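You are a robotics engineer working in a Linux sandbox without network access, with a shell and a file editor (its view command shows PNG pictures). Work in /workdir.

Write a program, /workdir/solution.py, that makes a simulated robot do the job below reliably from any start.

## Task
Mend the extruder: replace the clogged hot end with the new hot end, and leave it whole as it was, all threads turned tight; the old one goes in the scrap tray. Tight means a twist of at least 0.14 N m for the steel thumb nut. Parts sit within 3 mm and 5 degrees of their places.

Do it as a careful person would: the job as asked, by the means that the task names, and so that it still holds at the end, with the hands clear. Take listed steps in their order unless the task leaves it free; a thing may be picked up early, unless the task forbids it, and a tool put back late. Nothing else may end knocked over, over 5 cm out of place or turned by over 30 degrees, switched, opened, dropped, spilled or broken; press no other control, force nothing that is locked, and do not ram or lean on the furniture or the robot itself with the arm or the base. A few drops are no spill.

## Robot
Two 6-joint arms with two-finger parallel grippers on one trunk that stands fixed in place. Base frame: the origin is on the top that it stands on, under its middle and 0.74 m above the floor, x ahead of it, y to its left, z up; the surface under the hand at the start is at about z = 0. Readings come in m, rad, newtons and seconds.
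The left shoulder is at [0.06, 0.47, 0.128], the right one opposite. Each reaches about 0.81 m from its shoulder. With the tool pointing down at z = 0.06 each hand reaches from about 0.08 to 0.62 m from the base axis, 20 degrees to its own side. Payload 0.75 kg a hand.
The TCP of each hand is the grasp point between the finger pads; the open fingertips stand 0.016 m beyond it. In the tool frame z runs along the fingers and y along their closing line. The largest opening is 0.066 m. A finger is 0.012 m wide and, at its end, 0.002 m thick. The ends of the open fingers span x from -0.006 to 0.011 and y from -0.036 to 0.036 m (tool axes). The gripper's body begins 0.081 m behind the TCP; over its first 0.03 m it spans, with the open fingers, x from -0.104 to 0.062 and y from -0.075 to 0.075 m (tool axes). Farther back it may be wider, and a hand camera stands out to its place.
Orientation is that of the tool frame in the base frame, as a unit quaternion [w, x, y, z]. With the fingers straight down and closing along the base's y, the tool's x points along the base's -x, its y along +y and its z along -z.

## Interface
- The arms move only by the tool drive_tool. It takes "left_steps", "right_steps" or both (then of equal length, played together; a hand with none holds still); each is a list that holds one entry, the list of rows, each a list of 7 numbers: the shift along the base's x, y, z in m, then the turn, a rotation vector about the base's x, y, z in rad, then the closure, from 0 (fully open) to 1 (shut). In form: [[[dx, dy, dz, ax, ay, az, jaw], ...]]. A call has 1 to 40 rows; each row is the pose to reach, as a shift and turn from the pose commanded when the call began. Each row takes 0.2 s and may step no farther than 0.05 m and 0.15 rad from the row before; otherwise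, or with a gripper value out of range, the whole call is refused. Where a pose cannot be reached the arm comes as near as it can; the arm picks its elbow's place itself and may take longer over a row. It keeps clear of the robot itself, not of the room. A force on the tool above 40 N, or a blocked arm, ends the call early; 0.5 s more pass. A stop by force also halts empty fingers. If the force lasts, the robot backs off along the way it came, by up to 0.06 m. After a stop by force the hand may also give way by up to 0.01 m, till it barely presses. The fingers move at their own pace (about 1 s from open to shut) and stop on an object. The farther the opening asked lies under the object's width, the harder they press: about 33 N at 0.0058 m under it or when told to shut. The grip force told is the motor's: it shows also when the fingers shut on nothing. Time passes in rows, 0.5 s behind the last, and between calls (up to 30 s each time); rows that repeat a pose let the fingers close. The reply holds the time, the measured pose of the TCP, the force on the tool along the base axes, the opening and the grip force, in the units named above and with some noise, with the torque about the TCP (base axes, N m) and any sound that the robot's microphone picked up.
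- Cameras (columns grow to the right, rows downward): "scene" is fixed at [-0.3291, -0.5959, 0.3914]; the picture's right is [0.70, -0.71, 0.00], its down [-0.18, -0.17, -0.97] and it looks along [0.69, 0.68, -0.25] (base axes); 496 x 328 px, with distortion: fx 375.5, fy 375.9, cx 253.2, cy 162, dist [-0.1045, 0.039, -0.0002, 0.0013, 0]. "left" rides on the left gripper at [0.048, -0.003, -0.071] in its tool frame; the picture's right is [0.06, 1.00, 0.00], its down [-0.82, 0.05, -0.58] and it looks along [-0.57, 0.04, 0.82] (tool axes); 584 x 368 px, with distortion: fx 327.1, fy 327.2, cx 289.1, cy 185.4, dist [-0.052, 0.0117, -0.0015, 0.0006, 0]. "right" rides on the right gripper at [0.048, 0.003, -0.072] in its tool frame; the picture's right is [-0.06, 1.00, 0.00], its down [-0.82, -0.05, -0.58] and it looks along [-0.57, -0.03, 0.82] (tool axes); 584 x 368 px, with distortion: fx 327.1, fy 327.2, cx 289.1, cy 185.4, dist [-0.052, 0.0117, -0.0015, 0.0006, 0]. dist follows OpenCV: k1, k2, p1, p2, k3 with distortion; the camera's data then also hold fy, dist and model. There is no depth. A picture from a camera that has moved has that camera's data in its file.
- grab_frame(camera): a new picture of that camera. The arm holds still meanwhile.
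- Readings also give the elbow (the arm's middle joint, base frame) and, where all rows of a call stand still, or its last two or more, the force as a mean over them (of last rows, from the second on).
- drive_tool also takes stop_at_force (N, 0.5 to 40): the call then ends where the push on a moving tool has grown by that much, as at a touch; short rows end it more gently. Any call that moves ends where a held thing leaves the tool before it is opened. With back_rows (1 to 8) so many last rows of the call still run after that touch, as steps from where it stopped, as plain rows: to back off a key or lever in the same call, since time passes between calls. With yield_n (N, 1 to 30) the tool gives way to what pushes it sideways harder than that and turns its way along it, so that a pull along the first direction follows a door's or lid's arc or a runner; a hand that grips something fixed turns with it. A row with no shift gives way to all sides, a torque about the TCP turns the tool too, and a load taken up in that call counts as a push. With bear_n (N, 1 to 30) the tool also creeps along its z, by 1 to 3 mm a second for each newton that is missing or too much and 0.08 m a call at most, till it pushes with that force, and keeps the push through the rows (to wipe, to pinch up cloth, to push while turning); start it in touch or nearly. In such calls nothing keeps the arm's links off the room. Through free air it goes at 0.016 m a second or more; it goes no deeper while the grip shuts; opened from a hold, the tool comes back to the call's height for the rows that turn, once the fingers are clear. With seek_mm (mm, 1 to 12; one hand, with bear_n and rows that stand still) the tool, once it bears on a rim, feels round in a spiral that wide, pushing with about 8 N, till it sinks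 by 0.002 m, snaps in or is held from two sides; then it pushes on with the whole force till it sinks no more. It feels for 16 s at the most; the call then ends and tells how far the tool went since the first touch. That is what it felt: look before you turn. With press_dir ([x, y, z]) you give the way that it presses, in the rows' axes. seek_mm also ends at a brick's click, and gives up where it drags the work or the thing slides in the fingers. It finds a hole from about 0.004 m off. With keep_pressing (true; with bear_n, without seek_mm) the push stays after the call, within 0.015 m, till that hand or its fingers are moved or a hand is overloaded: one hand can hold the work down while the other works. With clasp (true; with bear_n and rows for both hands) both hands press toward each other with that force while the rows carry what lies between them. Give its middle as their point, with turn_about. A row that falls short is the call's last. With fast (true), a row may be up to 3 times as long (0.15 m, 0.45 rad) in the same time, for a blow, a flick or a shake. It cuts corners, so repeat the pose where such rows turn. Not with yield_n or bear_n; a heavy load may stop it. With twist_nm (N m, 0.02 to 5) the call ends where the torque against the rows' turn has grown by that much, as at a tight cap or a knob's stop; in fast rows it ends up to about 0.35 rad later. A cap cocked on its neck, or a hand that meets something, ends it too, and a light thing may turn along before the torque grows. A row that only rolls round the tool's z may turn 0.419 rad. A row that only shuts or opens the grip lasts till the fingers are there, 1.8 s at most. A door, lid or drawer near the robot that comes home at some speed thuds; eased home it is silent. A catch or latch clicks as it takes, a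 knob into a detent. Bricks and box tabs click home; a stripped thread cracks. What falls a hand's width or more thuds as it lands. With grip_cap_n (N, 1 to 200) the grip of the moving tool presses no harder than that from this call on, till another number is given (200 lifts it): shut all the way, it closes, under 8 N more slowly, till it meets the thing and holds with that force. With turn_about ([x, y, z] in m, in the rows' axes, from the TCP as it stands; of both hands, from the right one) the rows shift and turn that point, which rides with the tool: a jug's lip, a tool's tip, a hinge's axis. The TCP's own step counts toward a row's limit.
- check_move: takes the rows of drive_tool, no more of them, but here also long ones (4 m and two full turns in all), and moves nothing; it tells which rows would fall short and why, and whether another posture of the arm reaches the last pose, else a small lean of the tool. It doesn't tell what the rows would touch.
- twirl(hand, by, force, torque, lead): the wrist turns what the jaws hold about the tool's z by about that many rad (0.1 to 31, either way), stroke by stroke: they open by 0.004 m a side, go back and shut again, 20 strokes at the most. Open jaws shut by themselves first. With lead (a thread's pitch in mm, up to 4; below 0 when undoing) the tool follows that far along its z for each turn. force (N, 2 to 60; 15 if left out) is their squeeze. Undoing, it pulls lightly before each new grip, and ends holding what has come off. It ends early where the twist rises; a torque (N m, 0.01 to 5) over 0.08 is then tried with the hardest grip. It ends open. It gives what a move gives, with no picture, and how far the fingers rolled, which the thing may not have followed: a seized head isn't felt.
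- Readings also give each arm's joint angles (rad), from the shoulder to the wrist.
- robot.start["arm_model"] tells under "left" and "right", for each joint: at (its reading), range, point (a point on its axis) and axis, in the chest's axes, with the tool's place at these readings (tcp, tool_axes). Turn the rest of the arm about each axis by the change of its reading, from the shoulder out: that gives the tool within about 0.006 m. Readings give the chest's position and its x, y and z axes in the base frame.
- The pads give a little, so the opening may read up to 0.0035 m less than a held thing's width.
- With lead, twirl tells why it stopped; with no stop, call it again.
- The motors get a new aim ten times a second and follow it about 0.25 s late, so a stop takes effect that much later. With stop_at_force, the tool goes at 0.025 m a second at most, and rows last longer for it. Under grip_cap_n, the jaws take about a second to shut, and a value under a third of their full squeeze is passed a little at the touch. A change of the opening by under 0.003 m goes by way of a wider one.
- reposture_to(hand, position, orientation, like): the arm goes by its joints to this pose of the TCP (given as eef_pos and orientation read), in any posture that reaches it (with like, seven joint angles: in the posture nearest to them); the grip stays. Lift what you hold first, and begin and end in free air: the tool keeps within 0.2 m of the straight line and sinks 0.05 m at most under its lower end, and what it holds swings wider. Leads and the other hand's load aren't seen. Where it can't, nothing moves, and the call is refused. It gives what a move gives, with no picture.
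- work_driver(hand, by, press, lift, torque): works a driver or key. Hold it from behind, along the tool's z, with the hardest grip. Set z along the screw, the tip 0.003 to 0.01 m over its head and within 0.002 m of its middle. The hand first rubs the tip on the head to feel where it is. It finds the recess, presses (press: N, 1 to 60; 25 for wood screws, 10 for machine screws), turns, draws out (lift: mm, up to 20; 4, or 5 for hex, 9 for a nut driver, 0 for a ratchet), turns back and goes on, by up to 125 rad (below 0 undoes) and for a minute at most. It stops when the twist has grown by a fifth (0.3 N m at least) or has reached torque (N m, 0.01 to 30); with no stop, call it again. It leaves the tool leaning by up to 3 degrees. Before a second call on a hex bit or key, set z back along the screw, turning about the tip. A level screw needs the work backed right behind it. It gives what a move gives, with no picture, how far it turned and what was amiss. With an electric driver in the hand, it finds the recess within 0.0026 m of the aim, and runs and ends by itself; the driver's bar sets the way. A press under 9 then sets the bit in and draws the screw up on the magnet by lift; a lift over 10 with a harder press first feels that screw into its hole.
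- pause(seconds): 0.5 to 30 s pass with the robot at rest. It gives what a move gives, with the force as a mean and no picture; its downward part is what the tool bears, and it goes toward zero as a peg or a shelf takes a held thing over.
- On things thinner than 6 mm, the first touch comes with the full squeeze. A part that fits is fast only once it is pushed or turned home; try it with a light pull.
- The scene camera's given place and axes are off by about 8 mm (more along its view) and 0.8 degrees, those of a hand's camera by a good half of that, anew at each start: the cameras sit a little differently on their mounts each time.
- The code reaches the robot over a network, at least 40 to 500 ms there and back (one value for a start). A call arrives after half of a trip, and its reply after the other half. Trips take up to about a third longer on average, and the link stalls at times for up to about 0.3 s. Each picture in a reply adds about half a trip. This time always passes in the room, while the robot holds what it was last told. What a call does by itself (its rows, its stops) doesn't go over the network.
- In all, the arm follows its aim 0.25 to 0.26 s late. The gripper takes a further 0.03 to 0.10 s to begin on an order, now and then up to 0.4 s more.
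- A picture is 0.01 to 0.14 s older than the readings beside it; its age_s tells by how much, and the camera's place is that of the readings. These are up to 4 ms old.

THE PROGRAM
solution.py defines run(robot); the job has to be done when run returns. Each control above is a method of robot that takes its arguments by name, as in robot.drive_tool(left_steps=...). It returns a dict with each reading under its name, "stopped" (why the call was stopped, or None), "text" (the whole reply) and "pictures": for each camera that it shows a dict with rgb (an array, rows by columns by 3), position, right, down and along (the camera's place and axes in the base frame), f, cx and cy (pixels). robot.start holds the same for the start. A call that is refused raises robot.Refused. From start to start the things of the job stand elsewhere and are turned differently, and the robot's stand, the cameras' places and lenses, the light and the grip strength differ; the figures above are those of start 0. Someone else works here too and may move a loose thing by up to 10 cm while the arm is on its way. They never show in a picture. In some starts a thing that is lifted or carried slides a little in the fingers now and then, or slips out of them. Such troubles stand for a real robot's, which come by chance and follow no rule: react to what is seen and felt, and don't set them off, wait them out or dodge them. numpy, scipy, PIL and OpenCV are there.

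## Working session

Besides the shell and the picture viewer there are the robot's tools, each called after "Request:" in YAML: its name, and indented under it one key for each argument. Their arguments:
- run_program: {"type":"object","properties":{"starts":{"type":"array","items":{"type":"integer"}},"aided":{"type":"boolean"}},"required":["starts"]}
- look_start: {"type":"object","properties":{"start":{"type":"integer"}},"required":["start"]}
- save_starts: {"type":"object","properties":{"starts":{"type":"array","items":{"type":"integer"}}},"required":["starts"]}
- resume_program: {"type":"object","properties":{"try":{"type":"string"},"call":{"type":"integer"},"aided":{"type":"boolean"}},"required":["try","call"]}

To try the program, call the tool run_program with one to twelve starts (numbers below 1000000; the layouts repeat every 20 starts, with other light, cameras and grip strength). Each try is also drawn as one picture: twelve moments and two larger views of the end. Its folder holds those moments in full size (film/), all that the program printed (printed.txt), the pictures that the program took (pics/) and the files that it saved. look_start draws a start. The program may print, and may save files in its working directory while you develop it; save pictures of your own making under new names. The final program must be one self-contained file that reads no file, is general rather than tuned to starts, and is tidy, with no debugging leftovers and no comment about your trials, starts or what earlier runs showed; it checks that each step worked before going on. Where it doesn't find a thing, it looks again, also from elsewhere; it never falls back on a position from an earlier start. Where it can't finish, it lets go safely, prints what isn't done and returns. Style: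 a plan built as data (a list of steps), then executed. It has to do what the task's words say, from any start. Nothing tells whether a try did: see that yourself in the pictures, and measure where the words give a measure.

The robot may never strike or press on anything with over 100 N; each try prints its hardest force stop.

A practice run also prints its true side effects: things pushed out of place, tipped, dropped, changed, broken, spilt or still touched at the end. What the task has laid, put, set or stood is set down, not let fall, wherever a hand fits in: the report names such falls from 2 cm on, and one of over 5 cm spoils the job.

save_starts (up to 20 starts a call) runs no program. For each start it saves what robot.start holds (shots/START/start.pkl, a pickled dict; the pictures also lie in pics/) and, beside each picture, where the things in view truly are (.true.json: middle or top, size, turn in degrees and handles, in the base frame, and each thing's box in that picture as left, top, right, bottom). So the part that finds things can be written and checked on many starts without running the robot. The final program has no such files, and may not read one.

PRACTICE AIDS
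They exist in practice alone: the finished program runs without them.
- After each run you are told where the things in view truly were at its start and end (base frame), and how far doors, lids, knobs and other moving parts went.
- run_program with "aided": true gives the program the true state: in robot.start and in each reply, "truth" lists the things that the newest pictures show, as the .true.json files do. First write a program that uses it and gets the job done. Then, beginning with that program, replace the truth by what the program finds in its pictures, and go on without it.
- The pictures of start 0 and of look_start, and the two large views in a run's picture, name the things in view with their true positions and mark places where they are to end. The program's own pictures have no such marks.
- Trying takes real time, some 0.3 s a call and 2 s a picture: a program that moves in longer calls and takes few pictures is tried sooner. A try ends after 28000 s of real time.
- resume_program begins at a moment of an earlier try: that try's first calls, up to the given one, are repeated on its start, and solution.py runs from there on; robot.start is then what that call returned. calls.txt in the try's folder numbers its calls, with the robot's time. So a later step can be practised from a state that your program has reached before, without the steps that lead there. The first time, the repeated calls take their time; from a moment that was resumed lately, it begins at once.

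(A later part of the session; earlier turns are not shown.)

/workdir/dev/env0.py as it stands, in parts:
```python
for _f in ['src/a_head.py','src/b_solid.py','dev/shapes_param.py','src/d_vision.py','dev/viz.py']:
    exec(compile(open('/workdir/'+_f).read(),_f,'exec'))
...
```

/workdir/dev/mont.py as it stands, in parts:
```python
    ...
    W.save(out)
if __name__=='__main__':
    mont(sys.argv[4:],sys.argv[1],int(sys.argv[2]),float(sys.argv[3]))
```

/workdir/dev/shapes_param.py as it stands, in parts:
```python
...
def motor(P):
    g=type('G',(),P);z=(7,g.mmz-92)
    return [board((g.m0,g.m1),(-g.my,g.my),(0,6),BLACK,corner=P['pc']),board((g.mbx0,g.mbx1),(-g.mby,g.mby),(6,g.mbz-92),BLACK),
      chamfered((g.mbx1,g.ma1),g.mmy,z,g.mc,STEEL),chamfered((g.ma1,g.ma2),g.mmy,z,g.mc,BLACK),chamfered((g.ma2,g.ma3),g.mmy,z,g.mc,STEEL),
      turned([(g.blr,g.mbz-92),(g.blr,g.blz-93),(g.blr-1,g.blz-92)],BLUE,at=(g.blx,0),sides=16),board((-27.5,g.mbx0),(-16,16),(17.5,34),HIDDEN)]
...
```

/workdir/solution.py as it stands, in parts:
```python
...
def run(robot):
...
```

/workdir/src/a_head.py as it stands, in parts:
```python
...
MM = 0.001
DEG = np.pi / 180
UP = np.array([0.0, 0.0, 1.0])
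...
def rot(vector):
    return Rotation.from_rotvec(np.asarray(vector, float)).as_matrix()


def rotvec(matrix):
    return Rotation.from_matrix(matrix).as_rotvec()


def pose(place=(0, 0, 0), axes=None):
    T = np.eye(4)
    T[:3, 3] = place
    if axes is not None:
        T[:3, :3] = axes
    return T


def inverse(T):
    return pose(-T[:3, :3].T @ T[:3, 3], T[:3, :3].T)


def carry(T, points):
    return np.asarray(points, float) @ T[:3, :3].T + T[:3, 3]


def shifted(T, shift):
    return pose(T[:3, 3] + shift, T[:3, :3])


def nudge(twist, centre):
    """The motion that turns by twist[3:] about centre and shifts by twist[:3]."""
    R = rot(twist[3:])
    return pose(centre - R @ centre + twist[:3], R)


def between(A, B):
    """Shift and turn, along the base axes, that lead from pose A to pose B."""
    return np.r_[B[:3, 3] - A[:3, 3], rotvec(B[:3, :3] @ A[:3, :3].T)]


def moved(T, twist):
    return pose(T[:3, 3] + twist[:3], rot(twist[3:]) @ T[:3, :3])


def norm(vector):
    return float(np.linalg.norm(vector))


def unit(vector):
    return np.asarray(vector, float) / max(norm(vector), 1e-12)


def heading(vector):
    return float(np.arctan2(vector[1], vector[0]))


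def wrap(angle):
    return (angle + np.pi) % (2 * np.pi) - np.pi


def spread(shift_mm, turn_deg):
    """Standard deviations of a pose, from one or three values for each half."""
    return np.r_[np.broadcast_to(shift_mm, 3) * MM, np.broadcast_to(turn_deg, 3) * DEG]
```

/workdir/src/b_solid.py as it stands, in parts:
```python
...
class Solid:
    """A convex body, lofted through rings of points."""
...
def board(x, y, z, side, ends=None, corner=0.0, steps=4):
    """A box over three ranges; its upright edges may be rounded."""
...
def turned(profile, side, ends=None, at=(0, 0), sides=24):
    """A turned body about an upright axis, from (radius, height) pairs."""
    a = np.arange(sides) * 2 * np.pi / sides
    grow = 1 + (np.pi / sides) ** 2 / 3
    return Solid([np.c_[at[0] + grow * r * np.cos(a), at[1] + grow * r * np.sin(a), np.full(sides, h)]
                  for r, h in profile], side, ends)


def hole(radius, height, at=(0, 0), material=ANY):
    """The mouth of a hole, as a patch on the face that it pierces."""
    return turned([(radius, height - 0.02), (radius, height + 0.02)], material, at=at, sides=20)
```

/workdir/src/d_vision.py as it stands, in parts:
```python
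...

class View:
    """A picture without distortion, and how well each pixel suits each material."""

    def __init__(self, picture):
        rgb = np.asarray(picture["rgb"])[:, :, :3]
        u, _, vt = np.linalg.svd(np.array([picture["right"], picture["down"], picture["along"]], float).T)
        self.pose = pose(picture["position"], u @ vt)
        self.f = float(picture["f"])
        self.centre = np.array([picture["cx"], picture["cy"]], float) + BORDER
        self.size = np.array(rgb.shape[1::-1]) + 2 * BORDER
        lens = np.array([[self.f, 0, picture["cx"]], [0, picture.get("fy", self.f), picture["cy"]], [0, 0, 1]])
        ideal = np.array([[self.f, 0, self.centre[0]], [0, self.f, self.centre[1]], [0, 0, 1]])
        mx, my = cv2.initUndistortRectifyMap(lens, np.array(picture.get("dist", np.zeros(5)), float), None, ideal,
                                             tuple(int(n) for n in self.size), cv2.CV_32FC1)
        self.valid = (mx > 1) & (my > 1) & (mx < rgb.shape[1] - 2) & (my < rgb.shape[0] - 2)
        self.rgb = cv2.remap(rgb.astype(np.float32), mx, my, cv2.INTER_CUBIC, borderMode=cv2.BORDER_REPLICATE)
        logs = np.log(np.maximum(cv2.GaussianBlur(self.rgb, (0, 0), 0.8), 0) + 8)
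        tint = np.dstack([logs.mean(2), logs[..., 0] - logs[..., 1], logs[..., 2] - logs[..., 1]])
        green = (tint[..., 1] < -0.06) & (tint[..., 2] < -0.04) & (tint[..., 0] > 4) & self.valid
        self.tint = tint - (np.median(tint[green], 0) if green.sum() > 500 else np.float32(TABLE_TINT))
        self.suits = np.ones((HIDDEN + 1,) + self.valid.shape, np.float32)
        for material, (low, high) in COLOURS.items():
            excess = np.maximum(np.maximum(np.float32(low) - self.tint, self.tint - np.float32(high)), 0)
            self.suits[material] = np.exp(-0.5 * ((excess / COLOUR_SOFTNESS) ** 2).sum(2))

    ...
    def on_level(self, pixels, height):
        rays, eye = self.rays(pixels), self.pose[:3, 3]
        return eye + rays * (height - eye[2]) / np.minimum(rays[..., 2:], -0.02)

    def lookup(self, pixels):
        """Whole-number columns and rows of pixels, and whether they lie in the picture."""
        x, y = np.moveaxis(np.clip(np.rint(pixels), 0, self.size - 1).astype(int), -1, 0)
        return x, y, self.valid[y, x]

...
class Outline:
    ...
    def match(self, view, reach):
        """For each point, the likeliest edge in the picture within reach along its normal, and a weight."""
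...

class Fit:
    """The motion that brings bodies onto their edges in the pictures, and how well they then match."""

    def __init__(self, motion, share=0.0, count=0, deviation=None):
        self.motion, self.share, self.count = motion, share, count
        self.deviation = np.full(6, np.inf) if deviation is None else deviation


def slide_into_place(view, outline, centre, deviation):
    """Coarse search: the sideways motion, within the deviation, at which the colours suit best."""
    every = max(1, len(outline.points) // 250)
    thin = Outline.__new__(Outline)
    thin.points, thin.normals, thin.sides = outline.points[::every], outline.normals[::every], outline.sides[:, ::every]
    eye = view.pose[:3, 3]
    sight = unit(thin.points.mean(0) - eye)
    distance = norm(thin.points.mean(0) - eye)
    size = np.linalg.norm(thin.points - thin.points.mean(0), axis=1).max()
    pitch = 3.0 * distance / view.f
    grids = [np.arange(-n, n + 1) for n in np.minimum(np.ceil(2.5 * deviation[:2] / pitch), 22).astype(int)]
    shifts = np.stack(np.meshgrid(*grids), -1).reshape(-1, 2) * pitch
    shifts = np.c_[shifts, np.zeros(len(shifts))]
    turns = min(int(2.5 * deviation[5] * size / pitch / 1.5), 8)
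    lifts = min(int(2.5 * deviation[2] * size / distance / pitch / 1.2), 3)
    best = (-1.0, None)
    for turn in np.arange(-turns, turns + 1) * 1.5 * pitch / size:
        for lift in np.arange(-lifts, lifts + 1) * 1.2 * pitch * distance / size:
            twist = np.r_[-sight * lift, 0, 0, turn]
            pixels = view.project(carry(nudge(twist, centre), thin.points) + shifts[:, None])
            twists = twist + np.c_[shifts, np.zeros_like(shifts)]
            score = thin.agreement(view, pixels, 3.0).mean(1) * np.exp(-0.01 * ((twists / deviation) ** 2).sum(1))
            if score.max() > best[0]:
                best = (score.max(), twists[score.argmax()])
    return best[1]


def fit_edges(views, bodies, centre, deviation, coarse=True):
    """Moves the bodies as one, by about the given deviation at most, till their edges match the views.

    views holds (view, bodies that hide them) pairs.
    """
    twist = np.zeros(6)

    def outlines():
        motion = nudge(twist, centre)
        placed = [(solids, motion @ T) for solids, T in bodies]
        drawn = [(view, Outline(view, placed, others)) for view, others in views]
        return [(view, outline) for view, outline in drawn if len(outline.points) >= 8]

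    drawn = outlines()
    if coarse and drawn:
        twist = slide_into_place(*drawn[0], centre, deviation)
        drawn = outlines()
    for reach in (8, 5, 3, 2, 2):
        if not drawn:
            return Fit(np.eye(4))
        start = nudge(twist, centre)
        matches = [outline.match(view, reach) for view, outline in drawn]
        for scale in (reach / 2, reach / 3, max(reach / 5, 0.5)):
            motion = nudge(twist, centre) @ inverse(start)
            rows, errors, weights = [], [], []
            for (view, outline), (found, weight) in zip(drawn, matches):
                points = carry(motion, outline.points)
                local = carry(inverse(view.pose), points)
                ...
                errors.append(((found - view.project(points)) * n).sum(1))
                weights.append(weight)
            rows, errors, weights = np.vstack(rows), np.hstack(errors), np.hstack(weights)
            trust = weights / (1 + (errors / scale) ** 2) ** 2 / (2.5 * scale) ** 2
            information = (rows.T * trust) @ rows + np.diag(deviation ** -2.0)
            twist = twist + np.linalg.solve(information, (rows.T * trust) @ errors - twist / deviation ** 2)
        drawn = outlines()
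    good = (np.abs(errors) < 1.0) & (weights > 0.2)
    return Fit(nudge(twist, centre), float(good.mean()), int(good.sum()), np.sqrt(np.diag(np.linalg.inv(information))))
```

View /workdir/start0/pics/000_right.png

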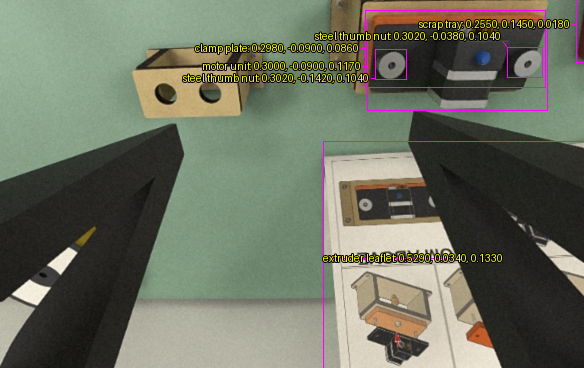

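```bash
cd /workdir && python - <<'E'
import re
s=open('src/a_head.py').read()
s=s.replace('''    return Rotation.from_rotvec(np.asarray(vector, float)).as_matrix()''','''    return cv2.Rodrigues(np.array(vector, float))[0]''')
open('src/a_head.py','w').write(s)
s=open('src/d_vision.py').read()
a=s.index('class Fit:');b=s.index('def slide_into_place')
s=s[:a]+'''class Fit:
    """The motion that brings bodies onto their edges in the pictures, and how well they then match."""

    def __init__(self, twist, centre, covariance, share=0.0, count=0):
        self.twist, self.centre, self.covariance = twist, centre, covariance
        self.motion, self.share, self.count = nudge(twist, centre), share, count


'''+s[b:]
s=s.replace("return Fit(np.eye(4))","return Fit(np.zeros(6), centre, np.diag(deviation ** 2))")
s=s.replace("return Fit(nudge(twist, centre), float(good.mean()), int(good.sum()), np.sqrt(np.diag(np.linalg.inv(information))))","return Fit(twist, centre, np.linalg.inv(information), float(good.mean()), int(good.sum()))")
open('src/d_vision.py','w').write(s)
E
cat > src/c_shapes.py <<'E'
def chamfered(x, half, z, cut, material):
    """A bar along x with its four long edges cut."""
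    ring = [(-half, z[0] + cut), (cut - half, z[0]), (half - cut, z[0]), (half, z[0] + cut),
            (half, z[1] - cut), (half - cut, z[1]), (cut - half, z[1]), (-half, z[1] - cut)]
    return Solid([[[end, *p] for p in ring] for end in x], material)


def bench(x, foot, inner, outer):
    """A plywood bench, 80 mm high, of a foot, two walls and a top."""
    return ([board(x, (-foot, foot), (0, 4), BURNT, WOOD, 2, 2), board(x, (-outer, outer), (70, 80), BURNT, WOOD, 2, 2)]
            + [board(x, y, (4, 70), [WOOD, BURNT], WOOD) for y in ((-outer, -inner), (inner, outer))])


def hot_end(body, collar, heater, nozzle):
    """Its origin is under the collar; z points to the stub."""
    return [turned([(6.4, -26.2), (9, -23.6), (9, 0)], body), turned([(14, 0), (14, 5)], collar),
            turned([(6, 5), (6, 18), (5, 19)], body), turned([(2, -36.6), (2, -26.2)], ANY, sides=12),
            turned([(5.2, -50.3), (7.7, -47.8), (7.7, -37.6), (6.7, -36.6)], heater),
            turned([(0.7, -59.5), (3.8, -56.2), (3.8, -50.3)], nozzle, sides=16)]


def fingers(opening, material=HIDDEN, margin=0.0):
    """The two fingers in the tool frame."""
    h, m, solids = opening / 2 / MM, margin, []
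    for s in (-1, 1):
        rings = [[(front + m, s * (h + inner - m), z), (back - m, s * (h + inner - m), z),
                  (back - m, s * (h + outer + m), z), (front + m, s * (h + outer + m), z)]
                 for front, back, inner, outer, z in ((19.5, -21.4, 5.5, 26.3, -40), (8.4, -1.5, -0.07, 1.57, 15.4 + m))]
        solids += [Solid(np.array(rings) + [0.07 * s, 0.72, -0.16 * s], material),
                   board((-40, 23), sorted((s * (h + 8), s * (h + 60))), (-70, -36), HIDDEN)]
    return solids


STUDS = [(2, -52), (2, 52)]
SOCKET = (-10, 0)
STAND = bench((-38, 34), 88, 62, 72)
RACK = bench((-22, 22), 61, 35, 45) + [hole(9.6, 80, (0, y)) for y in (-20, 20)]
PLATE = [board((-27, 27), (-64, 64), (0, 12), ORANGE, corner=3)]
KNOB = (-10, 0, 49.5)
MOTOR = [board((-24, 26), (-64, 64), (0, 6), BLACK, corner=3), board((-20, 0), (-17, 17), (6, 42), BLACK),
         *(chamfered(x, 17.5, (7, 41.7), 3, m) for x, m in (((0, 6), STEEL), ((6, 21), BLACK), ((21, 27), STEEL))),
         turned([(3.9, 42), (3.9, KNOB[2] - 1), (2.9, KNOB[2])], BLUE, at=KNOB[:2], sides=16),
         board((-27.5, -20), (-16, 16), (17.5, 34), HIDDEN)]
NUT = [turned([(9.9, 0), (9.9, 12)], ANY, STEEL), hole(2.6, 12)]
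NEW_HOT_END = hot_end(WHITE, STEEL, ORANGE, BRASS)
OLD_HOT_END = hot_end(ANY, ANY, SOOT, SOOT)

# Colours are ranges of (brightness, red - green, blue - green), as logarithms and less the table's own.
TABLE_TINT = (4.9, -0.15, -0.18)
COLOURS = {TABLE: ((-0.8, -0.06, -0.06), (0.3, 0.05, 0.05)),
           WOOD: ((-1.0, 0.22, -0.35), (0.4, 0.42, -0.08)),
           BURNT: ((-2.5, 0.15, -0.13), (-1.1, 0.5, 0.2)),
           ORANGE: ((-1.0, 0.6, -1.2), (0.2, 1.0, -0.38)),
           BLACK: ((-2.2, 0.08, 0.05), (-0.62, 0.25, 0.25)),
           STEEL: ((-0.6, 0.08, 0.03), (0.7, 0.25, 0.2)),
           WHITE: ((-0.1, 0.12, 0.05), (0.8, 0.26, 0.18)),
           BLUE: ((-1.0, -0.7, 0.45), (0.1, -0.1, 1.0)),
           BRASS: ((-1.2, 0.25, -1.3), (0.3, 0.6, -0.4)),
           RED: ((-1.3, 0.7, -0.2), (0.1, 1.4, 0.15)),
           SOOT: ((-2.5, 0.1, -0.3), (-0.5, 0.6, 0.2)),
           FINGER: ((-2.5, 0.05, -0.05), (-0.6, 0.25, 0.2))}
E
sed -i '1i\
\
' src/c_shapes.py; head -5 src/c_shapes.py
cat > src/e_arm.py <<'E'

# ---------------------------------------------------------------- the arms

JOINTS = [0, 1, 3, 4, 5, 6]
PLAY = np.array([4.3, 10.0, 9.0, 5.0, 5.0, 4.0]) * 1e-3    # how far a joint trails its command, in rad
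FULL_OPENING = 66 * MM
DOWN = np.diag([-1.0, 1.0, -1.0])


class Trouble(Exception):
    """A step didn't work."""


class Chain:
    """The kinematics of an arm, in the base frame."""

    def __init__(self, model, chest):
        self.start, self.limits = np.array(model["at"])[JOINTS], np.array(model["range"])[JOINTS]
        self.points = carry(chest, np.array(model["point"])[JOINTS])
        self.axes = np.array([chest[:3, :3] @ unit(model["axis"][j]) for j in JOINTS])
        self.tool = chest @ pose(model["tcp"], square(model["tool_axes"]))

    def forward(self, q):
        """The tool's pose, and a point on and the direction of each joint's axis."""
        R, t, points, axes = np.eye(3), np.zeros(3), np.empty((6, 3)), np.empty((6, 3))
        for i in range(6):
            points[i], axes[i] = R @ self.points[i] + t, R @ self.axes[i]
            R = R @ rot(self.axes[i] * (q[i] - self.start[i]))
            t = points[i] - R @ self.points[i]
        return pose(t, R) @ self.tool, points, axes

    def solve(self, T, q):
        """The joint angles next to q that give this pose, or None."""
        for _ in range(30):
            now, points, axes = self.forward(q)
            error = between(now, T)
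            if np.abs(error).max() < 1e-5:
                return q
            J = np.vstack([np.cross(axes, now[:3, 3] - points).T, axes.T])
            step = np.linalg.solve(J.T @ J + 1e-6 * np.eye(6), J.T @ error)
            q = q + step / max(1.0, np.abs(step).max() / 0.5)
        return None

    def posture(self, T):
        """The joint angles for this pose with the elbow up and the wrist bent down, or None."""
        wrist = carry(T, [0, 0, -norm(self.tool[:3, 3] - self.points[4])])
        swing = wrap(heading(wrist - self.points[1]) - heading(self.points[4] - self.points[1]))
        q = np.array([self.start[0] + swing * self.axes[0, 2], 0.0, 1.4, 0.0, 1.4, 0.0])
        now, _, axes = self.forward(q)
        q[5] = between(now, T)[3:] @ axes[5]
        q = self.solve(T, q)
        if q is not None and wrap(q[4]) < 0:
            q = np.r_[q[:3], q[3] + np.pi, -q[4], q[5] + np.pi]
        return None if q is None else wrap(q)

    def easy(self, q):
        """Whether the joints are clear of their stops, the elbow bent and the wrist not straight."""
        return (q is not None and (q > self.limits[:, 0] + 0.04).all() and (q < self.limits[:, 1] - 0.04).all()
                and q[2] > 0.35 and q[4] > 0.3)


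class Calibration:
    """A Kalman filter for the base's place beside the stand, and each arm's joint offsets and camera mount.

    The stand's frame is the frame of the whole job: x across it, y along it, z up from the table.
    """

    def __init__(self):
        arm = np.r_[np.array([1, 1, 1, 3, 3, 3]) * DEG, spread(4, 0.4)]
        self.state = np.zeros(27)
        self.covariance = np.diag(np.r_[arm, arm, 0.05, 0.05, 0.2] ** 2)

    def base(self, state=None):
        x, y, turn = (self.state if state is None else state)[24:]
        return pose([x, y, 0], rot(turn * UP))

    def loosen(self, first, travel):
        """Allows for the offsets to change a little as an arm moves."""
        index = np.arange(first, first + 6)
        self.covariance[index, index] += (0.02 * DEG) ** 2 + (0.12 * DEG) ** 2 * np.abs(travel).mean()

    def expect(self, motion, centre, state=None):
        """The twist of motion(state) about the centre, and its derivative by the state."""
        def twist(x):
            M = motion(x)
            return np.r_[carry(M, centre) - centre, rotvec(M[:3, :3])]
        state = self.state if state is None else state
        value = twist(state)
        return value, np.array([twist(state + step) - value for step in np.eye(27) * 1e-4]).T / 1e-4

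    def doubt(self, motion, centre):
        H = self.expect(motion, centre)[1]
        return np.sqrt(np.diag(H @ self.covariance @ H.T))

    def learn(self, motion, fit, floor):
        """Takes in a fit, which would have found motion(state) for the true state."""
        state = self.state
        for _ in range(3):
            value, H = self.expect(motion, fit.centre, state)
            total = H @ self.covariance @ H.T + fit.covariance + np.diag(floor ** 2)
            gain = self.covariance @ H.T @ np.linalg.inv(total)
            state = self.state + gain @ (fit.twist - value + H @ (state - self.state))
        self.state, self.covariance = state, self.covariance - gain @ total @ gain.T


class Hand:
    """An arm with its gripper and camera. Joint angles are as read; poses are true ones, in the stand's frame."""

    def __init__(self, robot, side, calibration):
        start = robot.start
        self.robot, self.side, self.calibration = robot, side, calibration
        self.first = 0 if side == "left" else 12
        self.outward = 1 if side == "left" else -1
        self.chain = Chain(start["arm_model"][side], pose(start["chest position"], square(start["chest axes"])))
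        self.given_mount = inverse(self.chain.tool) @ camera_pose(start["pictures"][side])
        self.q, self.closure, self.load = self.chain.start, 0.0, None
        self.read(start)
        self.aim = self.q

    def tool(self, q=None, state=None):
        state = self.calibration.state if state is None else state
        q = (self.q if q is None else q) + state[self.first:self.first + 6]
        return self.calibration.base(state) @ self.chain.forward(q)[0]

    def mount(self, state=None):
        state = self.calibration.state if state is None else state
        return moved(self.given_mount, state[self.first + 6:self.first + 12])

    def joints(self, T, near=None):
        """The readings at which the tool has the pose T, or None where that is not within easy reach."""
        offsets, T = self.calibration.state[self.first:self.first + 6], inverse(self.calibration.base()) @ T
        q = self.chain.posture(T) if near is None else self.chain.solve(T, near + offsets)
        return q - offsets if q is not None and self.chain.easy(q - offsets) else None

    def line(self, T, start=None, step=8 * MM):
        """Joint angles along the straight way to the pose T, or None."""
        path = [self.q if start is None else start]
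        origin = self.tool(path[0])
        way = between(origin, T)
        for part in np.linspace(0, 1, 2 + int(max(norm(way[:3]) / step, norm(way[3:]) / 0.12)))[1:]:
            path.append(self.joints(moved(origin, way * part), path[-1]))
            if path[-1] is None:
                return None
        return path[1:]

    def read(self, reply):
        w, x, y, z = reply[self.side + "_orientation"]
        T = pose(reply[self.side + "_eef_pos"], Rotation.from_quat([x, y, z, w]).as_matrix())
        rough = np.array(reply[self.side + "_joint angles"])[JOINTS]
        q = self.chain.solve(T, rough)
        q = rough if q is None else q
        self.calibration.loosen(self.first, q - self.q)
        self.q, self.opening = q, reply[self.side + "_gripper_width"]
        return reply

    def send(self, aims, closures, **options):
        """Commands these joint angles, one set to a row, and tells whether all rows were run."""
        for first in range(0, len(aims), 40):
            origin = self.chain.forward(self.aim)[0]
            rows = [[*map(float, between(origin, self.chain.forward(aim)[0])), float(closure)]
                    for aim, closure in zip(aims[first:first + 40], closures[first:first + 40])]
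            self.reply = self.read(self.robot.drive_tool(**{self.side + "_steps": [rows]}, **options))
            self.aim, self.closure = aims[first + len(rows) - 1], rows[-1][6]
            if self.reply["stopped"] or "out of reach" in self.reply["text"]:
                self.aim = self.q
                return False
        return True

    def follow(self, path, free=True, **options):
        """Moves through the joint angles of the path, with each joint led by its play.

        In free air the command then stands in the middle of the play, wherever the arm has got to.
        """
        aims, side, last = [], np.zeros(6), self.q if free else self.aim
        for q in path:
            moving = np.abs(q - last) > 0.0006
            side, last = np.where(moving, np.sign(q - last), side), np.where(moving, q, last)
            aims.append(q + side * PLAY)
        aims = self.in_steps([self.aim] + aims) + [aims[-1]] * 3 + [path[-1]]
        done = self.send(aims, [self.closure] * len(aims), **options)
        if free:
            self.aim = self.q
        return done

    def in_steps(self, aims):
        """The same way, with more rows where one would be too long."""
        poses, rows = [self.chain.forward(q)[0] for q in aims], []
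        for a, b, A, B in zip(aims, aims[1:], poses, poses[1:]):
            way = between(A, B)
            n = 1 + int(max(norm(way[:3]) / 0.035, norm(way[3:]) / 0.125, np.abs(b - a).max() / 0.16))
            rows += [a + (b - a) * k / n for k in range(1, n + 1)]
        return rows

    def settle(self, T, within=0.5 * MM, tries=5):
        """Corrects the pose in free air; gives what is left of the error."""
        for _ in range(tries):
            error = between(self.tool(), T)
            if norm(error[:3]) < within and norm(error[3:]) < within / 0.08:
                break
            path = self.line(T)
            if path is None or not self.follow(path):
                break
        return between(self.tool(), T)

    def set_opening(self, opening, **options):
        self.send([self.aim] * 2, [float(np.clip(1 - opening / FULL_OPENING, 0, 1))] * 2, **options)

    def look(self):
        return self.take(self.robot.grab_frame(camera=self.side)["pictures"][self.side])

    def take(self, picture):
        view = View(picture)
        q = self.chain.solve(view.pose @ inverse(self.given_mount), self.q)
        view.hand, view.q, view.opening = self, self.q if q is None else q, self.opening
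        return self.place(view)

    def place(self, view):
        """Gives the view the pose that the calibration now says."""
        view.tool = self.tool(view.q)
        view.pose = view.tool @ self.mount()
        return view
E
python - <<'E'
s=open('/workdir/src/a_head.py').read()
s=s.replace('''def pose(place''','''def square(axes):
    """The rotation whose columns are nearest to these three axes."""
    u, _, vt = np.linalg.svd(np.array(axes, float).T)
    return u @ vt


def pose(place''')
open('/workdir/src/a_head.py','w').write(s)
s=open('/workdir/src/d_vision.py').read()
s=s.replace('''        u, _, vt = np.linalg.svd(np.array([picture["right"], picture["down"], picture["along"]], float).T)
        self.pose = pose(picture["position"], u @ vt)
''','''        self.pose = camera_pose(picture)
''')
s=s.replace('''class View:''','''def camera_pose(picture):
    return pose(picture["position"], square([picture["right"], picture["down"], picture["along"]]))


class View:''')
s=s.replace('''    def lookup(self, pixels):''','''    def blobs(self, material, smallest):
        """The pixels of each patch of this colour, the largest first."""
        count, labels, stats, _ = cv2.connectedComponentsWithStats(((self.suits[material] > 0.5) & self.valid).astype(np.uint8))
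        order = [i for i in np.argsort(-stats[:, 4]) if i > 0 and stats[i, 4] >= smallest]
        return [np.argwhere(labels == i)[:, ::-1].astype(float) for i in order[:12]]

    def lookup(self, pixels):''')
open('/workdir/src/d_vision.py','w').write(s)
E
grep -n "gripper_width\|closure\| w " runs/006_start2/log.txt | sed -n 3,9p | cut -c1-220; sed -n 1,8p runs/006_start2/log.txt | cut -c1-400
```

```text
def chamfered(x, half, z, cut, material):
    """A bar along x with its four long edges cut."""
    ring = [(-half, z[0] + cut), (cut - half, z[0]), (half - cut, z[0]), (half, z[0] + cut),
5:right t 7.4 cmd [ 0.13 -0.08  0.26] err [-1.  -5.9  0. ] rot [-0.2 -0.6  0.2] F [-0.6, -4.1, -1.8] w 0.046 stop None []
7:right t 9.5 cmd [ 0.13 -0.08  0.26] err [-0.6 -5.   0.1] rot [-0.2 -0.7  0.2] F [-0.4, -7.0, -3.1] w 0.026 stop None []
9:right t 11.5 cmd [ 0.13 -0.08  0.26] err [-0.6 -4.9  0.4] rot [-0.3 -0.7  0.2] F [-0.6, -6.0, -3.8] w 0.013 stop None []
11:right t 13.6 cmd [ 0.13 -0.08  0.26] err [-0.4 -3.5  0.5] rot [ 0.  -0.7  0.2] F [-0.9, 0.4, 1.2] w 0.0 stop None []
13:right t 16.2 cmd [ 0.13 -0.08  0.26] err [-0.5 -4.5  0.7] rot [-0.3 -0.7  0.2] F [-0.5, -5.6, -3.5] w 0.066 stop None []
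15:right t 17.9 cmd [ 0.1307 -0.097   0.1958] err [ 0.7  0.  -2.4] rot [-1.1 -0.4 -0.2] F [1.4, 7.1, 2.1] w 0.066 stop None []
17:right t 19.4 cmd [ 0.1254 -0.0897  0.2064] err [ 0.6 -3.4  0.1] rot [ 0.  -0.6  0.2] F [-0.7, -6.2, -2.1] w 0.066 stop None []
left t 3.0 cmd [0.22 0.33 0.3 ] err [ 2.5 -0.7  8.4] rot [-0.7 -0.2  0.1] F [2.6, -3.6, 2.6] w 0.066 stop None []
    ["left joints allow a turn about the tool's z of: [3.665, -2.269]"]
right t 5.3 cmd [ 0.13 -0.08  0.26] err [-1.3 -6.5 -0.2] rot [-0.3 -0.5  0.2] F [-1.1, -6.0, -2.1] w 0.066 stop None []
    ["right joints allow a turn about the tool's z of: [1.571, -4.363]"]
right t 7.4 cmd [ 0.13 -0.08  0.26] err [-1.  -5.9  0. ] rot [-0.2 -0.6  0.2] F [-0.6, -4.1, -1.8] w 0.046 stop None []
    ["right joints allow a turn about the tool's z of: [1.571, -4.363]"]
right t 9.5 cmd [ 0.13 -0.08  0.26] err [-0.6 -5.   0.1] rot [-0.2 -0.7  0.2] F [-0.4, -7.0, -3.1] w 0.026 stop None []
    ["right joints allow a turn about the tool's z of: [1.571, -4.363]"]
```

```bash
cd /workdir && cat > dev/hook.py <<'E'

# ---- dev only
import pickle as _pk, time as _time, os as _os
np.set_printoptions(suppress=True,linewidth=220,precision=2)
def note(*a): print(*a,file=open('log.txt','a'))
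def mmdeg(t): return (np.r_[np.array(t[:3])/MM,np.array(t[3:])/DEG]).round(2)
def show(T): return mmdeg(np.r_[T[:3,3],rotvec(T[:3,:3])])
class Tape:
    def __init__(s,r):
        s.r=r;s.start=r.start;s.Refused=r.Refused;s.n=0;s.t=r.start['time'];s.f=open('tape.pkl','wb');_pk.dump(r.start,s.f)
    def __getattr__(s,k):
        def call(**kw):
            s.n+=1
            try: o=getattr(s.r,k)(**kw)
            except s.r.Refused as e:
                note('REFUSED',k,e);raise
            s.t=o.get('time',s.t)
            _pk.dump((k,kw,o),s.f);s.f.flush()
            if k!='grab_frame':
                side=kw.get('hand') or ('left' if 'left_steps' in kw else 'right')
                extra=[l for l in o['text'].split('\n') if not l.startswith(('left_','right_','chest','time','left joints allow','right joints allow'))]
                note(' #%d %.0fs'%(s.n,s.t),k[:5],side[0],len(kw[side+'_steps'][0]) if k=='drive_tool' else '',{a:b for a,b in kw.items() if not a.endswith('steps') and a!='hand'} or '','F',o.get(side+'_force'),'Tz',o.get(side+'_ft_torque',[0]*3)[2],'w',o.get(side+'_gripper_width'),o.get(side+'_gripper_force'),o['stopped'] or '',extra or '')
            else: note(' #%d pic'%s.n,kw['camera'])
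            return o
        return call
E
cat > build.py <<'E'
"""build.py [experiment.py] -> solution.py (dev build);  build.py final -> tidy build"""
import sys,glob,re
def source(files): return '\n'.join(open(f).read().rstrip('\n')+'\n' for f in files)
def build(arg):
    src=source(sorted(glob.glob('/workdir/src/*.py')))
    if arg=='final':
        src=''.join(l for l in src.splitlines(True) if not l.lstrip().startswith('#DEV'))
        return re.sub(r'\n{4,}','\n\n\n',src)
    src=re.sub(r'#DEV ','',src)+open('/workdir/dev/hook.py').read()
    if arg and arg!='dev': src+='\n'+open(arg).read()
    return src
if __name__=='__main__':
    s=build(sys.argv[1] if len(sys.argv)>1 else None);compile(s,'solution.py','exec');open('/workdir/solution.py','w').write(s);print(len(s.splitlines()),'lines')
E
cat > src/f_scene.py <<'E'

# ---------------------------------------------------------------- the things on the table

def place_mm(x, y, z):
    return pose(np.array([x, y, z]) * MM)


class Part:
    """A loose thing. Its pose is in the stand's frame or, while it is held, in the tool's."""

    def __init__(self, name, solids, seat=None, T=None):
        self.name, self.solids, self.seat, self.pose, self.holder = name, solids, seat, T, None


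class Scene:
    """What is known of the hands and of the things around them."""

    def __init__(self, robot):
        self.robot, self.calibration = robot, Calibration()
        self.hands = [Hand(robot, side, self.calibration) for side in ("right", "left")]
        self.nuts = [Part(side + " nut", NUT, place_mm(*at, 98)) for side, at in zip(("right", "left"), STUDS)]
        self.motor = Part("motor unit", MOTOR, place_mm(0, 0, 92))
        self.plate = Part("clamp plate", PLATE, place_mm(-2, 0, 80))
        self.old = Part("clogged hot end", OLD_HOT_END, place_mm(*SOCKET, 80))
        self.new = Part("new hot end", NEW_HOT_END, self.old.seat)
        self.built = self.nuts + [self.motor, self.plate]
        for part in self.built + [self.old]:
            part.pose = part.seat
        self.parts = self.built + [self.old, self.new]
        self.untouched = True

    def hiding(self, view, but=()):
        """The known bodies that may hide something in this view."""
        bodies = [(fingers(view.opening, margin=1.5), view.tool)]
        for part in self.parts:
            if part.pose is not None and part not in but:
                bodies.append((part.solids, part.pose if part.holder is None else
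                               (view.tool if part.holder is view.hand else part.holder.tool()) @ part.pose))
        return bodies

    def sight_fingers(self, view):
        """Learns from the fingers' edges how the camera sits on the hand."""
        hand, eye, tool = view.hand, view.pose, view.tool

        def motion(state):
            return eye @ inverse(hand.mount(state)) @ inverse(tool)

        centre = tool[:3, 3]
        doubt = self.calibration.doubt(motion, centre)
        fit = fit_edges([(view, [])], [(fingers(view.opening, FINGER), tool)], centre, doubt + spread(1, 0.2), False,
                        reaches=(22, 14, 8, 5, 3, 2, 2) if doubt[:3].max() > 2 * MM else (4, 3, 2))
        #DEV note('fingers', hand.side, mmdeg(fit.twist), round(fit.share, 2), fit.count)
        if fit.share > 0.4 and fit.count > 60:
            self.calibration.learn(motion, fit, spread(0.3, 0.2))
            hand.place(view)

    def stand_fit(self, view, T, deviation):
        shown = self.built if self.untouched else []
        bodies = [(STAND, T)] + [(part.solids, T @ part.seat) for part in shown]
        others = self.hiding(view, self.parts if self.untouched else ())
        return fit_edges([(view, others)], bodies, carry(T, [0, 0, 0.09]), deviation, deviation[:2].max() > 2.5 * MM)

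    def sight_stand(self, view, guess=None):
        """Learns from the stand's edges where the camera truly was; tells whether they were found."""
        hand, eye = view.hand, view.pose

        def motion(state):
            return eye @ inverse(hand.tool(view.q, state) @ hand.mount(state))

        centre = np.array([0, 0, 0.09])
        if guess is None:
            fit = self.stand_fit(view, np.eye(4), 1.5 * self.calibration.doubt(motion, centre) + spread(1.5, 0.7))
        else:
            fit = self.stand_fit(view, guess, spread(2, 1))
            whole = fit.motion @ guess
            fit = Fit(np.r_[carry(whole, centre) - centre, rotvec(whole[:3, :3])], centre, fit.covariance, fit.share, fit.count)
        #DEV note('stand', hand.side, mmdeg(fit.twist), 'sd', mmdeg(np.sqrt(np.diag(fit.covariance))), round(fit.share, 2), fit.count)
        found = fit.share > 0.5 and fit.count > 60
        if found:
            self.calibration.learn(motion, fit, spread(0.15, 0.08))
            hand.place(view)
        return found

    def spot_extruder(self, view):
        """The stand's pose as this view has it, found from the blue knob on the motor unit, or None."""
        knob = carry(self.motor.seat, np.array(KNOB) * MM)
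        best, found = 0, None
        for pixels in view.blobs(BLUE, 12):
            at = view.on_level(pixels.mean(0), knob[2])
            width = np.sqrt(len(pixels)) * norm(at - view.pose[:3, 3]) / view.f
            if not 4 * MM < width < 13 * MM:
                continue
            for turn in np.array([0, 25, -25]) * DEG:
                T = pose(at - rot(turn * UP) @ knob, rot(turn * UP))
                fit = self.stand_fit(view, T, spread([3, 3, 12], [4, 4, 6]))
                #DEV note('  knob', at.round(3), round(width / MM, 1), turn, mmdeg(fit.twist), round(fit.share, 2), fit.count)
                if fit.share > 0.55 and fit.count > max(best, 120):
                    best, found = fit.count, fit.motion @ T
                    break
        return found
E
python - <<'E'
s=open('/workdir/src/d_vision.py').read()
s=s.replace("def fit_edges(views, bodies, centre, deviation, coarse=True):","def fit_edges(views, bodies, centre, deviation, coarse=True, reaches=(8, 5, 3, 2, 2)):")
s=s.replace("for reach in (8, 5, 3, 2, 2):","for reach in reaches:")
open('/workdir/src/d_vision.py','w').write(s)
E
cat > dev/x_common.py <<'E'
def down(x,y,z,yaw=0,tilt=(0,0,0)): return pose(np.array([x,y,z])*MM,rot(np.array(tilt)*DEG)@rot(yaw*DEG*UP)@DOWN)
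def go(h,T,within=None,straight=False):
    if straight: p=h.line(T)
    else:
        q=h.joints(T);p=None if q is None else [h.q+(q-h.q)*k for k in np.linspace(0,1,2+int(np.abs(q-h.q).max()/.15))[1:]]
    if p is None: note('UNREACHABLE',h.side,show(T));return False
    h.follow(p);e=between(h.tool(),T);note('go',h.side,show(T)[:3],'err',mmdeg(e))
    if within: note('settled',mmdeg(h.settle(T,within)))
    return True
def park(h): go(h,h.calibration.base()@down(220,h.outward*360,300))
def calibrate(sc,h,first):
    B=sc.calibration.base()
    go(h,B@down(130,h.outward*40,280) if first else down(-50,h.outward*30,250))
    v=h.look();sc.sight_fingers(v);T=sc.spot_extruder(v)
    if first:
        I=inverse(T);sc.calibration.state[24:]=[I[0,3],I[1,3],heading(I[:3,0])];G=sc.calibration.base();h.place(v);T=G@T
    sc.sight_stand(v,T)
    for x,y,z,yaw,tilt in [(-30,20,210,0,(0,0,0)),(-10,50,210,-60,(0,0,0)),(10,50,210,-120,(0,0,0)),(-60,10,190,0,(0,-25,0)),(-20,70,200,-20,(-20,0,0)),(-20,30,190,40,(0,0,0)),(-20,40,170,0,(0,0,0))]:
        s=h.outward
        if go(h,down(x,s*y,z,s*yaw,(s*tilt[0],tilt[1],0))):
            v=h.look();sc.sight_fingers(v);sc.sight_stand(v)
    st=sc.calibration.state;note('cal',h.side,(st[h.first:h.first+6]/DEG),mmdeg(st[h.first+6:h.first+12]),'base',st[24:26]/MM,st[26]/DEG)
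def twirl(h,**kw):
    o=h.read(h.robot.twirl(hand=h.side,**kw));h.aim=h.q;note('after twirl',show(h.tool()@pose(axes=DOWN)));return o
E
cat > dev/x1.py <<'E'
exec_=None
def run(robot):
    robot=Tape(robot);sc=Scene(robot);R,L=sc.hands
    park(L);calibrate(sc,R,True)
    h=R;h.set_opening(.036)
    go(h,down(2,-52,135),.5*MM);v=h.look();sc.sight_stand(v)
    go(h,down(2,-52,135),.5*MM,True)
    go(h,down(2,-52,116),.5*MM,True);h.look()
    h.set_opening(0,grip_cap_n=200);note('gripped',show(h.tool()@pose(axes=DOWN)));h.look()
    for k in range(5):
        o=twirl(h,by=-31,lead=-0.8,force=20);h.look()
        if h.opening<0.023: break
    h.closure=1.0 if h.opening<0.023 else 1-h.opening/.066
    go(h,shifted(h.tool(),[0,0,.02]),None,True);h.look()
    go(h,shifted(h.tool(),[-.03,0,0]),None,True);h.look()
    go(h,shifted(h.tool(),[-.02,-.01,-.01]),None,True);h.look()
E
cat dev/x_common.py dev/x1.py > dev/x.py && python build.py dev/x.py
```

```text
823 lines
```

Request:
run_program:
  starts: [0]

```text
start 0: the program ran to its end; ended at 280 s after 54 calls; force stops 0; side effects: none; picture: runs/007_start0/film.png
truly, at the start (base frame, m): new hot end middle [0.186, -0.222, 0.011], turned 174.0 degrees; clamp plate middle [0.298, -0.09, 0.086], turned -90.0 degrees; motor unit middle [0.3, -0.09, 0.117], turned -90.0 degrees; steel thumb nut middle [0.302, -0.038, 0.104], turned -90.0 degrees; steel thumb nut middle [0.302, -0.142, 0.104], turned -90.0 degrees; clogged hot end middle [0.29, -0.09, 0.06], turned -90.0 degrees; scrap tray middle [0.255, 0.145, 0.018], turned -72.0 degrees; extruder leaflet middle [0.529, 0.034, 0.133], turned -88.0 degrees
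truly, at the end (base frame, m): new hot end middle [0.186, -0.222, 0.011], turned 174.0 degrees; clamp plate middle [0.298, -0.09, 0.086], turned -90.0 degrees; motor unit middle [0.301, -0.09, 0.117], turned -90.0 degrees; steel thumb nut middle [0.302, -0.038, 0.104], turned -90.0 degrees; steel thumb nut middle [0.302, -0.142, 0.105], turned 21.0 degrees; clogged hot end middle [0.29, -0.09, 0.06], turned -90.0 degrees; scrap tray middle [0.255, 0.145, 0.018], turned -72.0 degrees; extruder leaflet middle [0.529, 0.034, 0.133], turned -88.0 degrees
```

```bash
cd /workdir && cut -c1-330 runs/007_start0/log.txt
```

```text
 #1 5s drive l 20  F [0.8, 0.3, 1.4] Tz 0.04 w 0.066 0.1  
go left [220. 360. 300.] err [-0.6  -2.5  -6.2   0.57  0.23  0.23]
 #2 8s drive r 12  F [1.6, 6.9, 3.1] Tz -0.04 w 0.066 0.1  
go right [130. -40. 280.] err [-0.1  -2.7   3.8   0.69  0.46  0.11]
 #3 pic right
fingers right [-2.62  0.4   3.06  0.42  0.16  0.12] 0.96 346
  knob [ 0.29 -0.1   0.14] 8.3 0.0 [ 4.31 -2.25 -0.53 -0.65  0.25 -1.64] 0.81 306
stand right [ 0.55  0.98 -0.74 -0.65  0.26 -0.02] sd [0.42 0.18 0.53 0.24 0.36 0.26] 0.82 308
 #4 12s drive r 10  F [1.6, 4.1, 0.2] Tz 0.01 w 0.066 0.0  
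go right [-30. -20. 210.] err [-0.5   3.33  1.02 -0.26 -0.54  0.24]
 #5 pic right
fingers right [-0.02 -0.    0.01  0.09  0.08  0.02] 0.93 336
stand right [ 1.58  3.98  0.6  -0.05 -0.04 -0.03] sd [0.07 0.08 0.2  0.13 0.11 0.07] 0.8 529
 #6 21s drive r 20  F [-0.4, -1.7, -2.0] Tz 0.03 w 0.066 0.0  
go right [-10. -50. 210.] err [-0.47  0.39  0.5  -0.11 -1.35 -0.13]
 #7 pic right
fingers right [-0.01 -0.02  0.08  0.    0.1   0.03] 0.91 327
stand right [-0.4   0.07  0.3   0.14 -0.16 -0.01] sd [0.07 0.11 0.22 0.12 0.12 0.09] 0.88 426
 #8 27s drive r 20  F [-0.7, 0.1, -0.8] Tz -0.02 w 0.066 0.1  
go right [ 10. -50. 210.] err [ 0.74 -0.42 -2.37 -0.1  -1.17  0.05]
 #9 pic right
fingers right [ 0.05  0.    0.02 -0.1   0.05  0.02] 0.96 348
stand right [ 0.18 -1.11  0.23  0.13  0.04  0.  ] sd [0.08 0.12 0.28 0.18 0.11 0.09] 0.79 387
 #10 34s drive r 23  F [0.3, 4.1, -0.1] Tz 0.0 w 0.066 0.1  
go right [-60. -10. 190.] err [ 2.41 -0.78  2.35  2.38  0.23  0.35]
 #11 pic right
fingers right [-0.02 -0.13  0.04  0.04  0.06  0.02] 0.96 347
stand right [ 0.22  0.53 -0.9   0.06  0.1   0.03] sd [0.11 0.07 0.14 0.15 0.25 0.13] 0.73 445
 #12 38s drive r 11  F [1.0, 2.0, -0.4] Tz -0.01 w 0.066 0.1  
go right [-20. -70. 200.] err [-1.22  1.65 -2.37 -0.45 -1.02  0.34]
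 #13 pic right
fingers right [ 0.05 -0.13 -0.02 -0.    0.04  0.02] 0.97 349
stand right [-0.4   0.39  0.39  0.01  0.08 -0.02] sd [0.09 0.1  0.23 0.14 0.15 0.09] 0.71 445
 #14 43s drive r 16  F [1.8, 4.3, 1.9] Tz 0.02 w 0.066 0.1  
go right [-20. -30. 190.] err [-0.68 -1.6   0.05  1.28  0.57 -0.19]
 #15 pic right
fingers right [-0.08 -0.1   0.05  0.05  0.01  0.02] 0.92 334
stand right [ 0.77 -0.04  0.02 -0.23  0.09 -0.04] sd [0.14 0.14 0.32 0.2  0.11 0.13] 0.84 332
 #16 47s drive r 14  F [0.2, 0.2, -0.7] Tz 0.01 w 0.066 0.1  
go right [-20. -40. 170.] err [ 0.6   1.71  1.77 -0.12 -1.01  0.05]
 #17 pic right
fingers right [ 0.04 -0.14 -0.01  0.01  0.01 -0.01] 0.83 298
stand right [-0.66 -0.05  0.17 -0.05 -0.    0.01] sd [0.05 0.07 0.13 0.09 0.09 0.05] 0.79 654
cal right [-0.4   0.01  0.01 -0.15 -0.7  -1.32] [-2.46  0.04  3.21  0.39 -0.15  0.1 ] base [-307.08   88.1 ] 0.813639424299127
 #18 50s drive r 2  F [1.4, 2.5, 0.6] Tz -0.01 w 0.036 0.0  
 #19 52s drive r 6  F [-2.7, -4.1, -1.9] Tz -0.02 w 0.036 0.0  
go right [  2. -52. 135.] err [ 1.15  0.94 -1.62  0.23 -0.06  0.07]
 #20 54s drive r 5  F [-1.5, -1.9, -1.1] Tz 0.01 w 0.036 0.0  
 #21 55s drive r 5  F [0.8, 1.9, 0.2] Tz -0.03 w 0.036 0.0  
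 #22 57s drive r 5  F [1.2, 2.5, 0.5] Tz 0.0 w 0.036 0.0  
 #23 59s drive r 5  F [2.5, 2.6, 0.1] Tz 0.01 w 0.036 0.0  
 #24 61s drive r 5  F [3.4, 4.8, 2.0] Tz 0.03 w 0.036 0.1  
settled [-0.75  0.13 -0.93 -0.11  0.06  0.07]
 #25 pic right
stand right [ 0.28  0.18 -0.25 -0.21 -0.02 -0.08] sd [0.11 0.05 0.14 0.08 0.13 0.1 ] 0.65 274
 #26 64s drive r 5  F [-0.7, -0.9, -0.8] Tz 0.05 w 0.036 0.1  
go right [  2. -52. 135.] err [ 1.13 -0.49 -0.82  0.05  0.04  0.16]
 #27 66s drive r 5  F [2.2, 1.8, 0.5] Tz 0.0 w 0.036 0.0  
 #28 68s drive r 5  F [-0.8, -2.2, -1.3] Tz -0.01 w 0.036 0.0  
 #29 69s drive r 5  F [-0.8, -1.2, -1.0] Tz 0.01 w 0.036 0.2  
 #30 71s drive r 5  F [-0.7, -0.5, -0.8] Tz -0.01 w 0.036 0.0  
 #31 73s drive r 5  F [0.2, -1.2, -1.1] Tz -0.01 w 0.036 0.0  
settled [-0.88 -0.39  2.17 -0.29 -0.07  0.27]
 #32 75s drive r 7  F [-0.9, -1.7, -1.1] Tz -0.01 w 0.036 0.1  
go right [  2. -52. 116.] err [ 0.42  1.11 -2.13  0.17  0.04 -0.31]
 #33 77s drive r 5  F [-0.9, -2.6, -0.5] Tz -0.03 w 0.036 0.0  
 #34 79s drive r 5  F [-4.9, -6.9, -0.7] Tz 0.07 w 0.0355 0.1  
 #35 81s drive r 5  F [-2.0, -3.9, 4.5] Tz 0.24 w 0.035 0.1  
 #36 83s drive r 5  F [-1.3, -2.9, 4.5] Tz 0.17 w 0.035 0.0  
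 #37 84s drive r 5  F [-0.9, -4.4, 8.9] Tz 0.27 w 0.0348 0.0  
settled [-0.77  0.7  -0.52  0.51  0.04 -0.08]
 #38 pic right
 #39 86s drive r 2 {'grip_cap_n': 200} F [0.5, -3.5, 5.7] Tz -0.02 w 0.0187 32.9  
gripped [  3.37 -52.4  115.93  -0.27  -0.15  -1.29]
 #40 pic right
 #41 154s twirl r  {'by': -31, 'lead': -0.8, 'force': 20} F [-0.5, -1.3, -0.6] Tz -0.01 w 0.0655 0.1  ['fingers rolled: -6.109', 'strokes: 4']
after twirl [   0.36  -54.29  124.39   -0.18   -2.38 -128.13]
 #42 pic right
 #43 218s twirl r  {'by': -31, 'lead': -0.8, 'force': 20} F [3.6, -5.0, 5.2] Tz 0.2 w 0.0653 0.0  ['fingers rolled: -1.693', 'strokes: 3']
after twirl [   8.9   -59.44  122.61    0.81   -3.67 -127.84]
 #44 pic right
 #45 265s twirl r  {'by': -31, 'lead': -0.8, 'force': 20} F [-2.5, -3.5, -0.7] Tz -0.02 w 0.0658 0.7 the force on the tool changed by as much as was asked; the commanded pose is now the measured one ['stopped: the force on the tool changed by as much as was asked; the commanded pose is now the measured one', 'fingers rolled: -0.
after twirl [   0.03  -51.46  152.29    1.1    -3.5  -147.89]
 #46 pic right
 #47 270s twirl r  {'by': -31, 'lead': -0.8, 'force': 20} F [-2.6, -3.1, -0.9] Tz -0.02 w 0.0 0.0 the jaws are shut, and hold nothing ['fingers rolled: 0.0', 'strokes: 0', 'stopped: the jaws are shut, and hold nothing']
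after twirl [  -0.76  -51.97  152.97    0.64   -3.8  -147.64]
 #48 pic right
 #49 273s drive r 7  F [2.2, 2.3, 1.3] Tz -0.01 w 0.0 0.1  
go right [ -0.76 -51.97 172.97] err [-1.21 -0.51  2.92  0.32 -0.26  0.13]
 #50 pic right
 #51 277s drive r 8  F [3.4, 5.3, 0.4] Tz -0.01 w 0.0 0.1  
go right [-29.55 -51.46 170.05] err [-0.28 -1.59 -0.28 -0.07  0.08  0.03]
 #52 pic right
 #53 280s drive r 8  F [2.6, 3.9, 1.2] Tz -0.06 w 0.0 0.0  
go right [-49.27 -59.87 160.34] err [ 0.2   0.8  -0.48 -0.05  0.09 -0.01]
 #54 pic right
```

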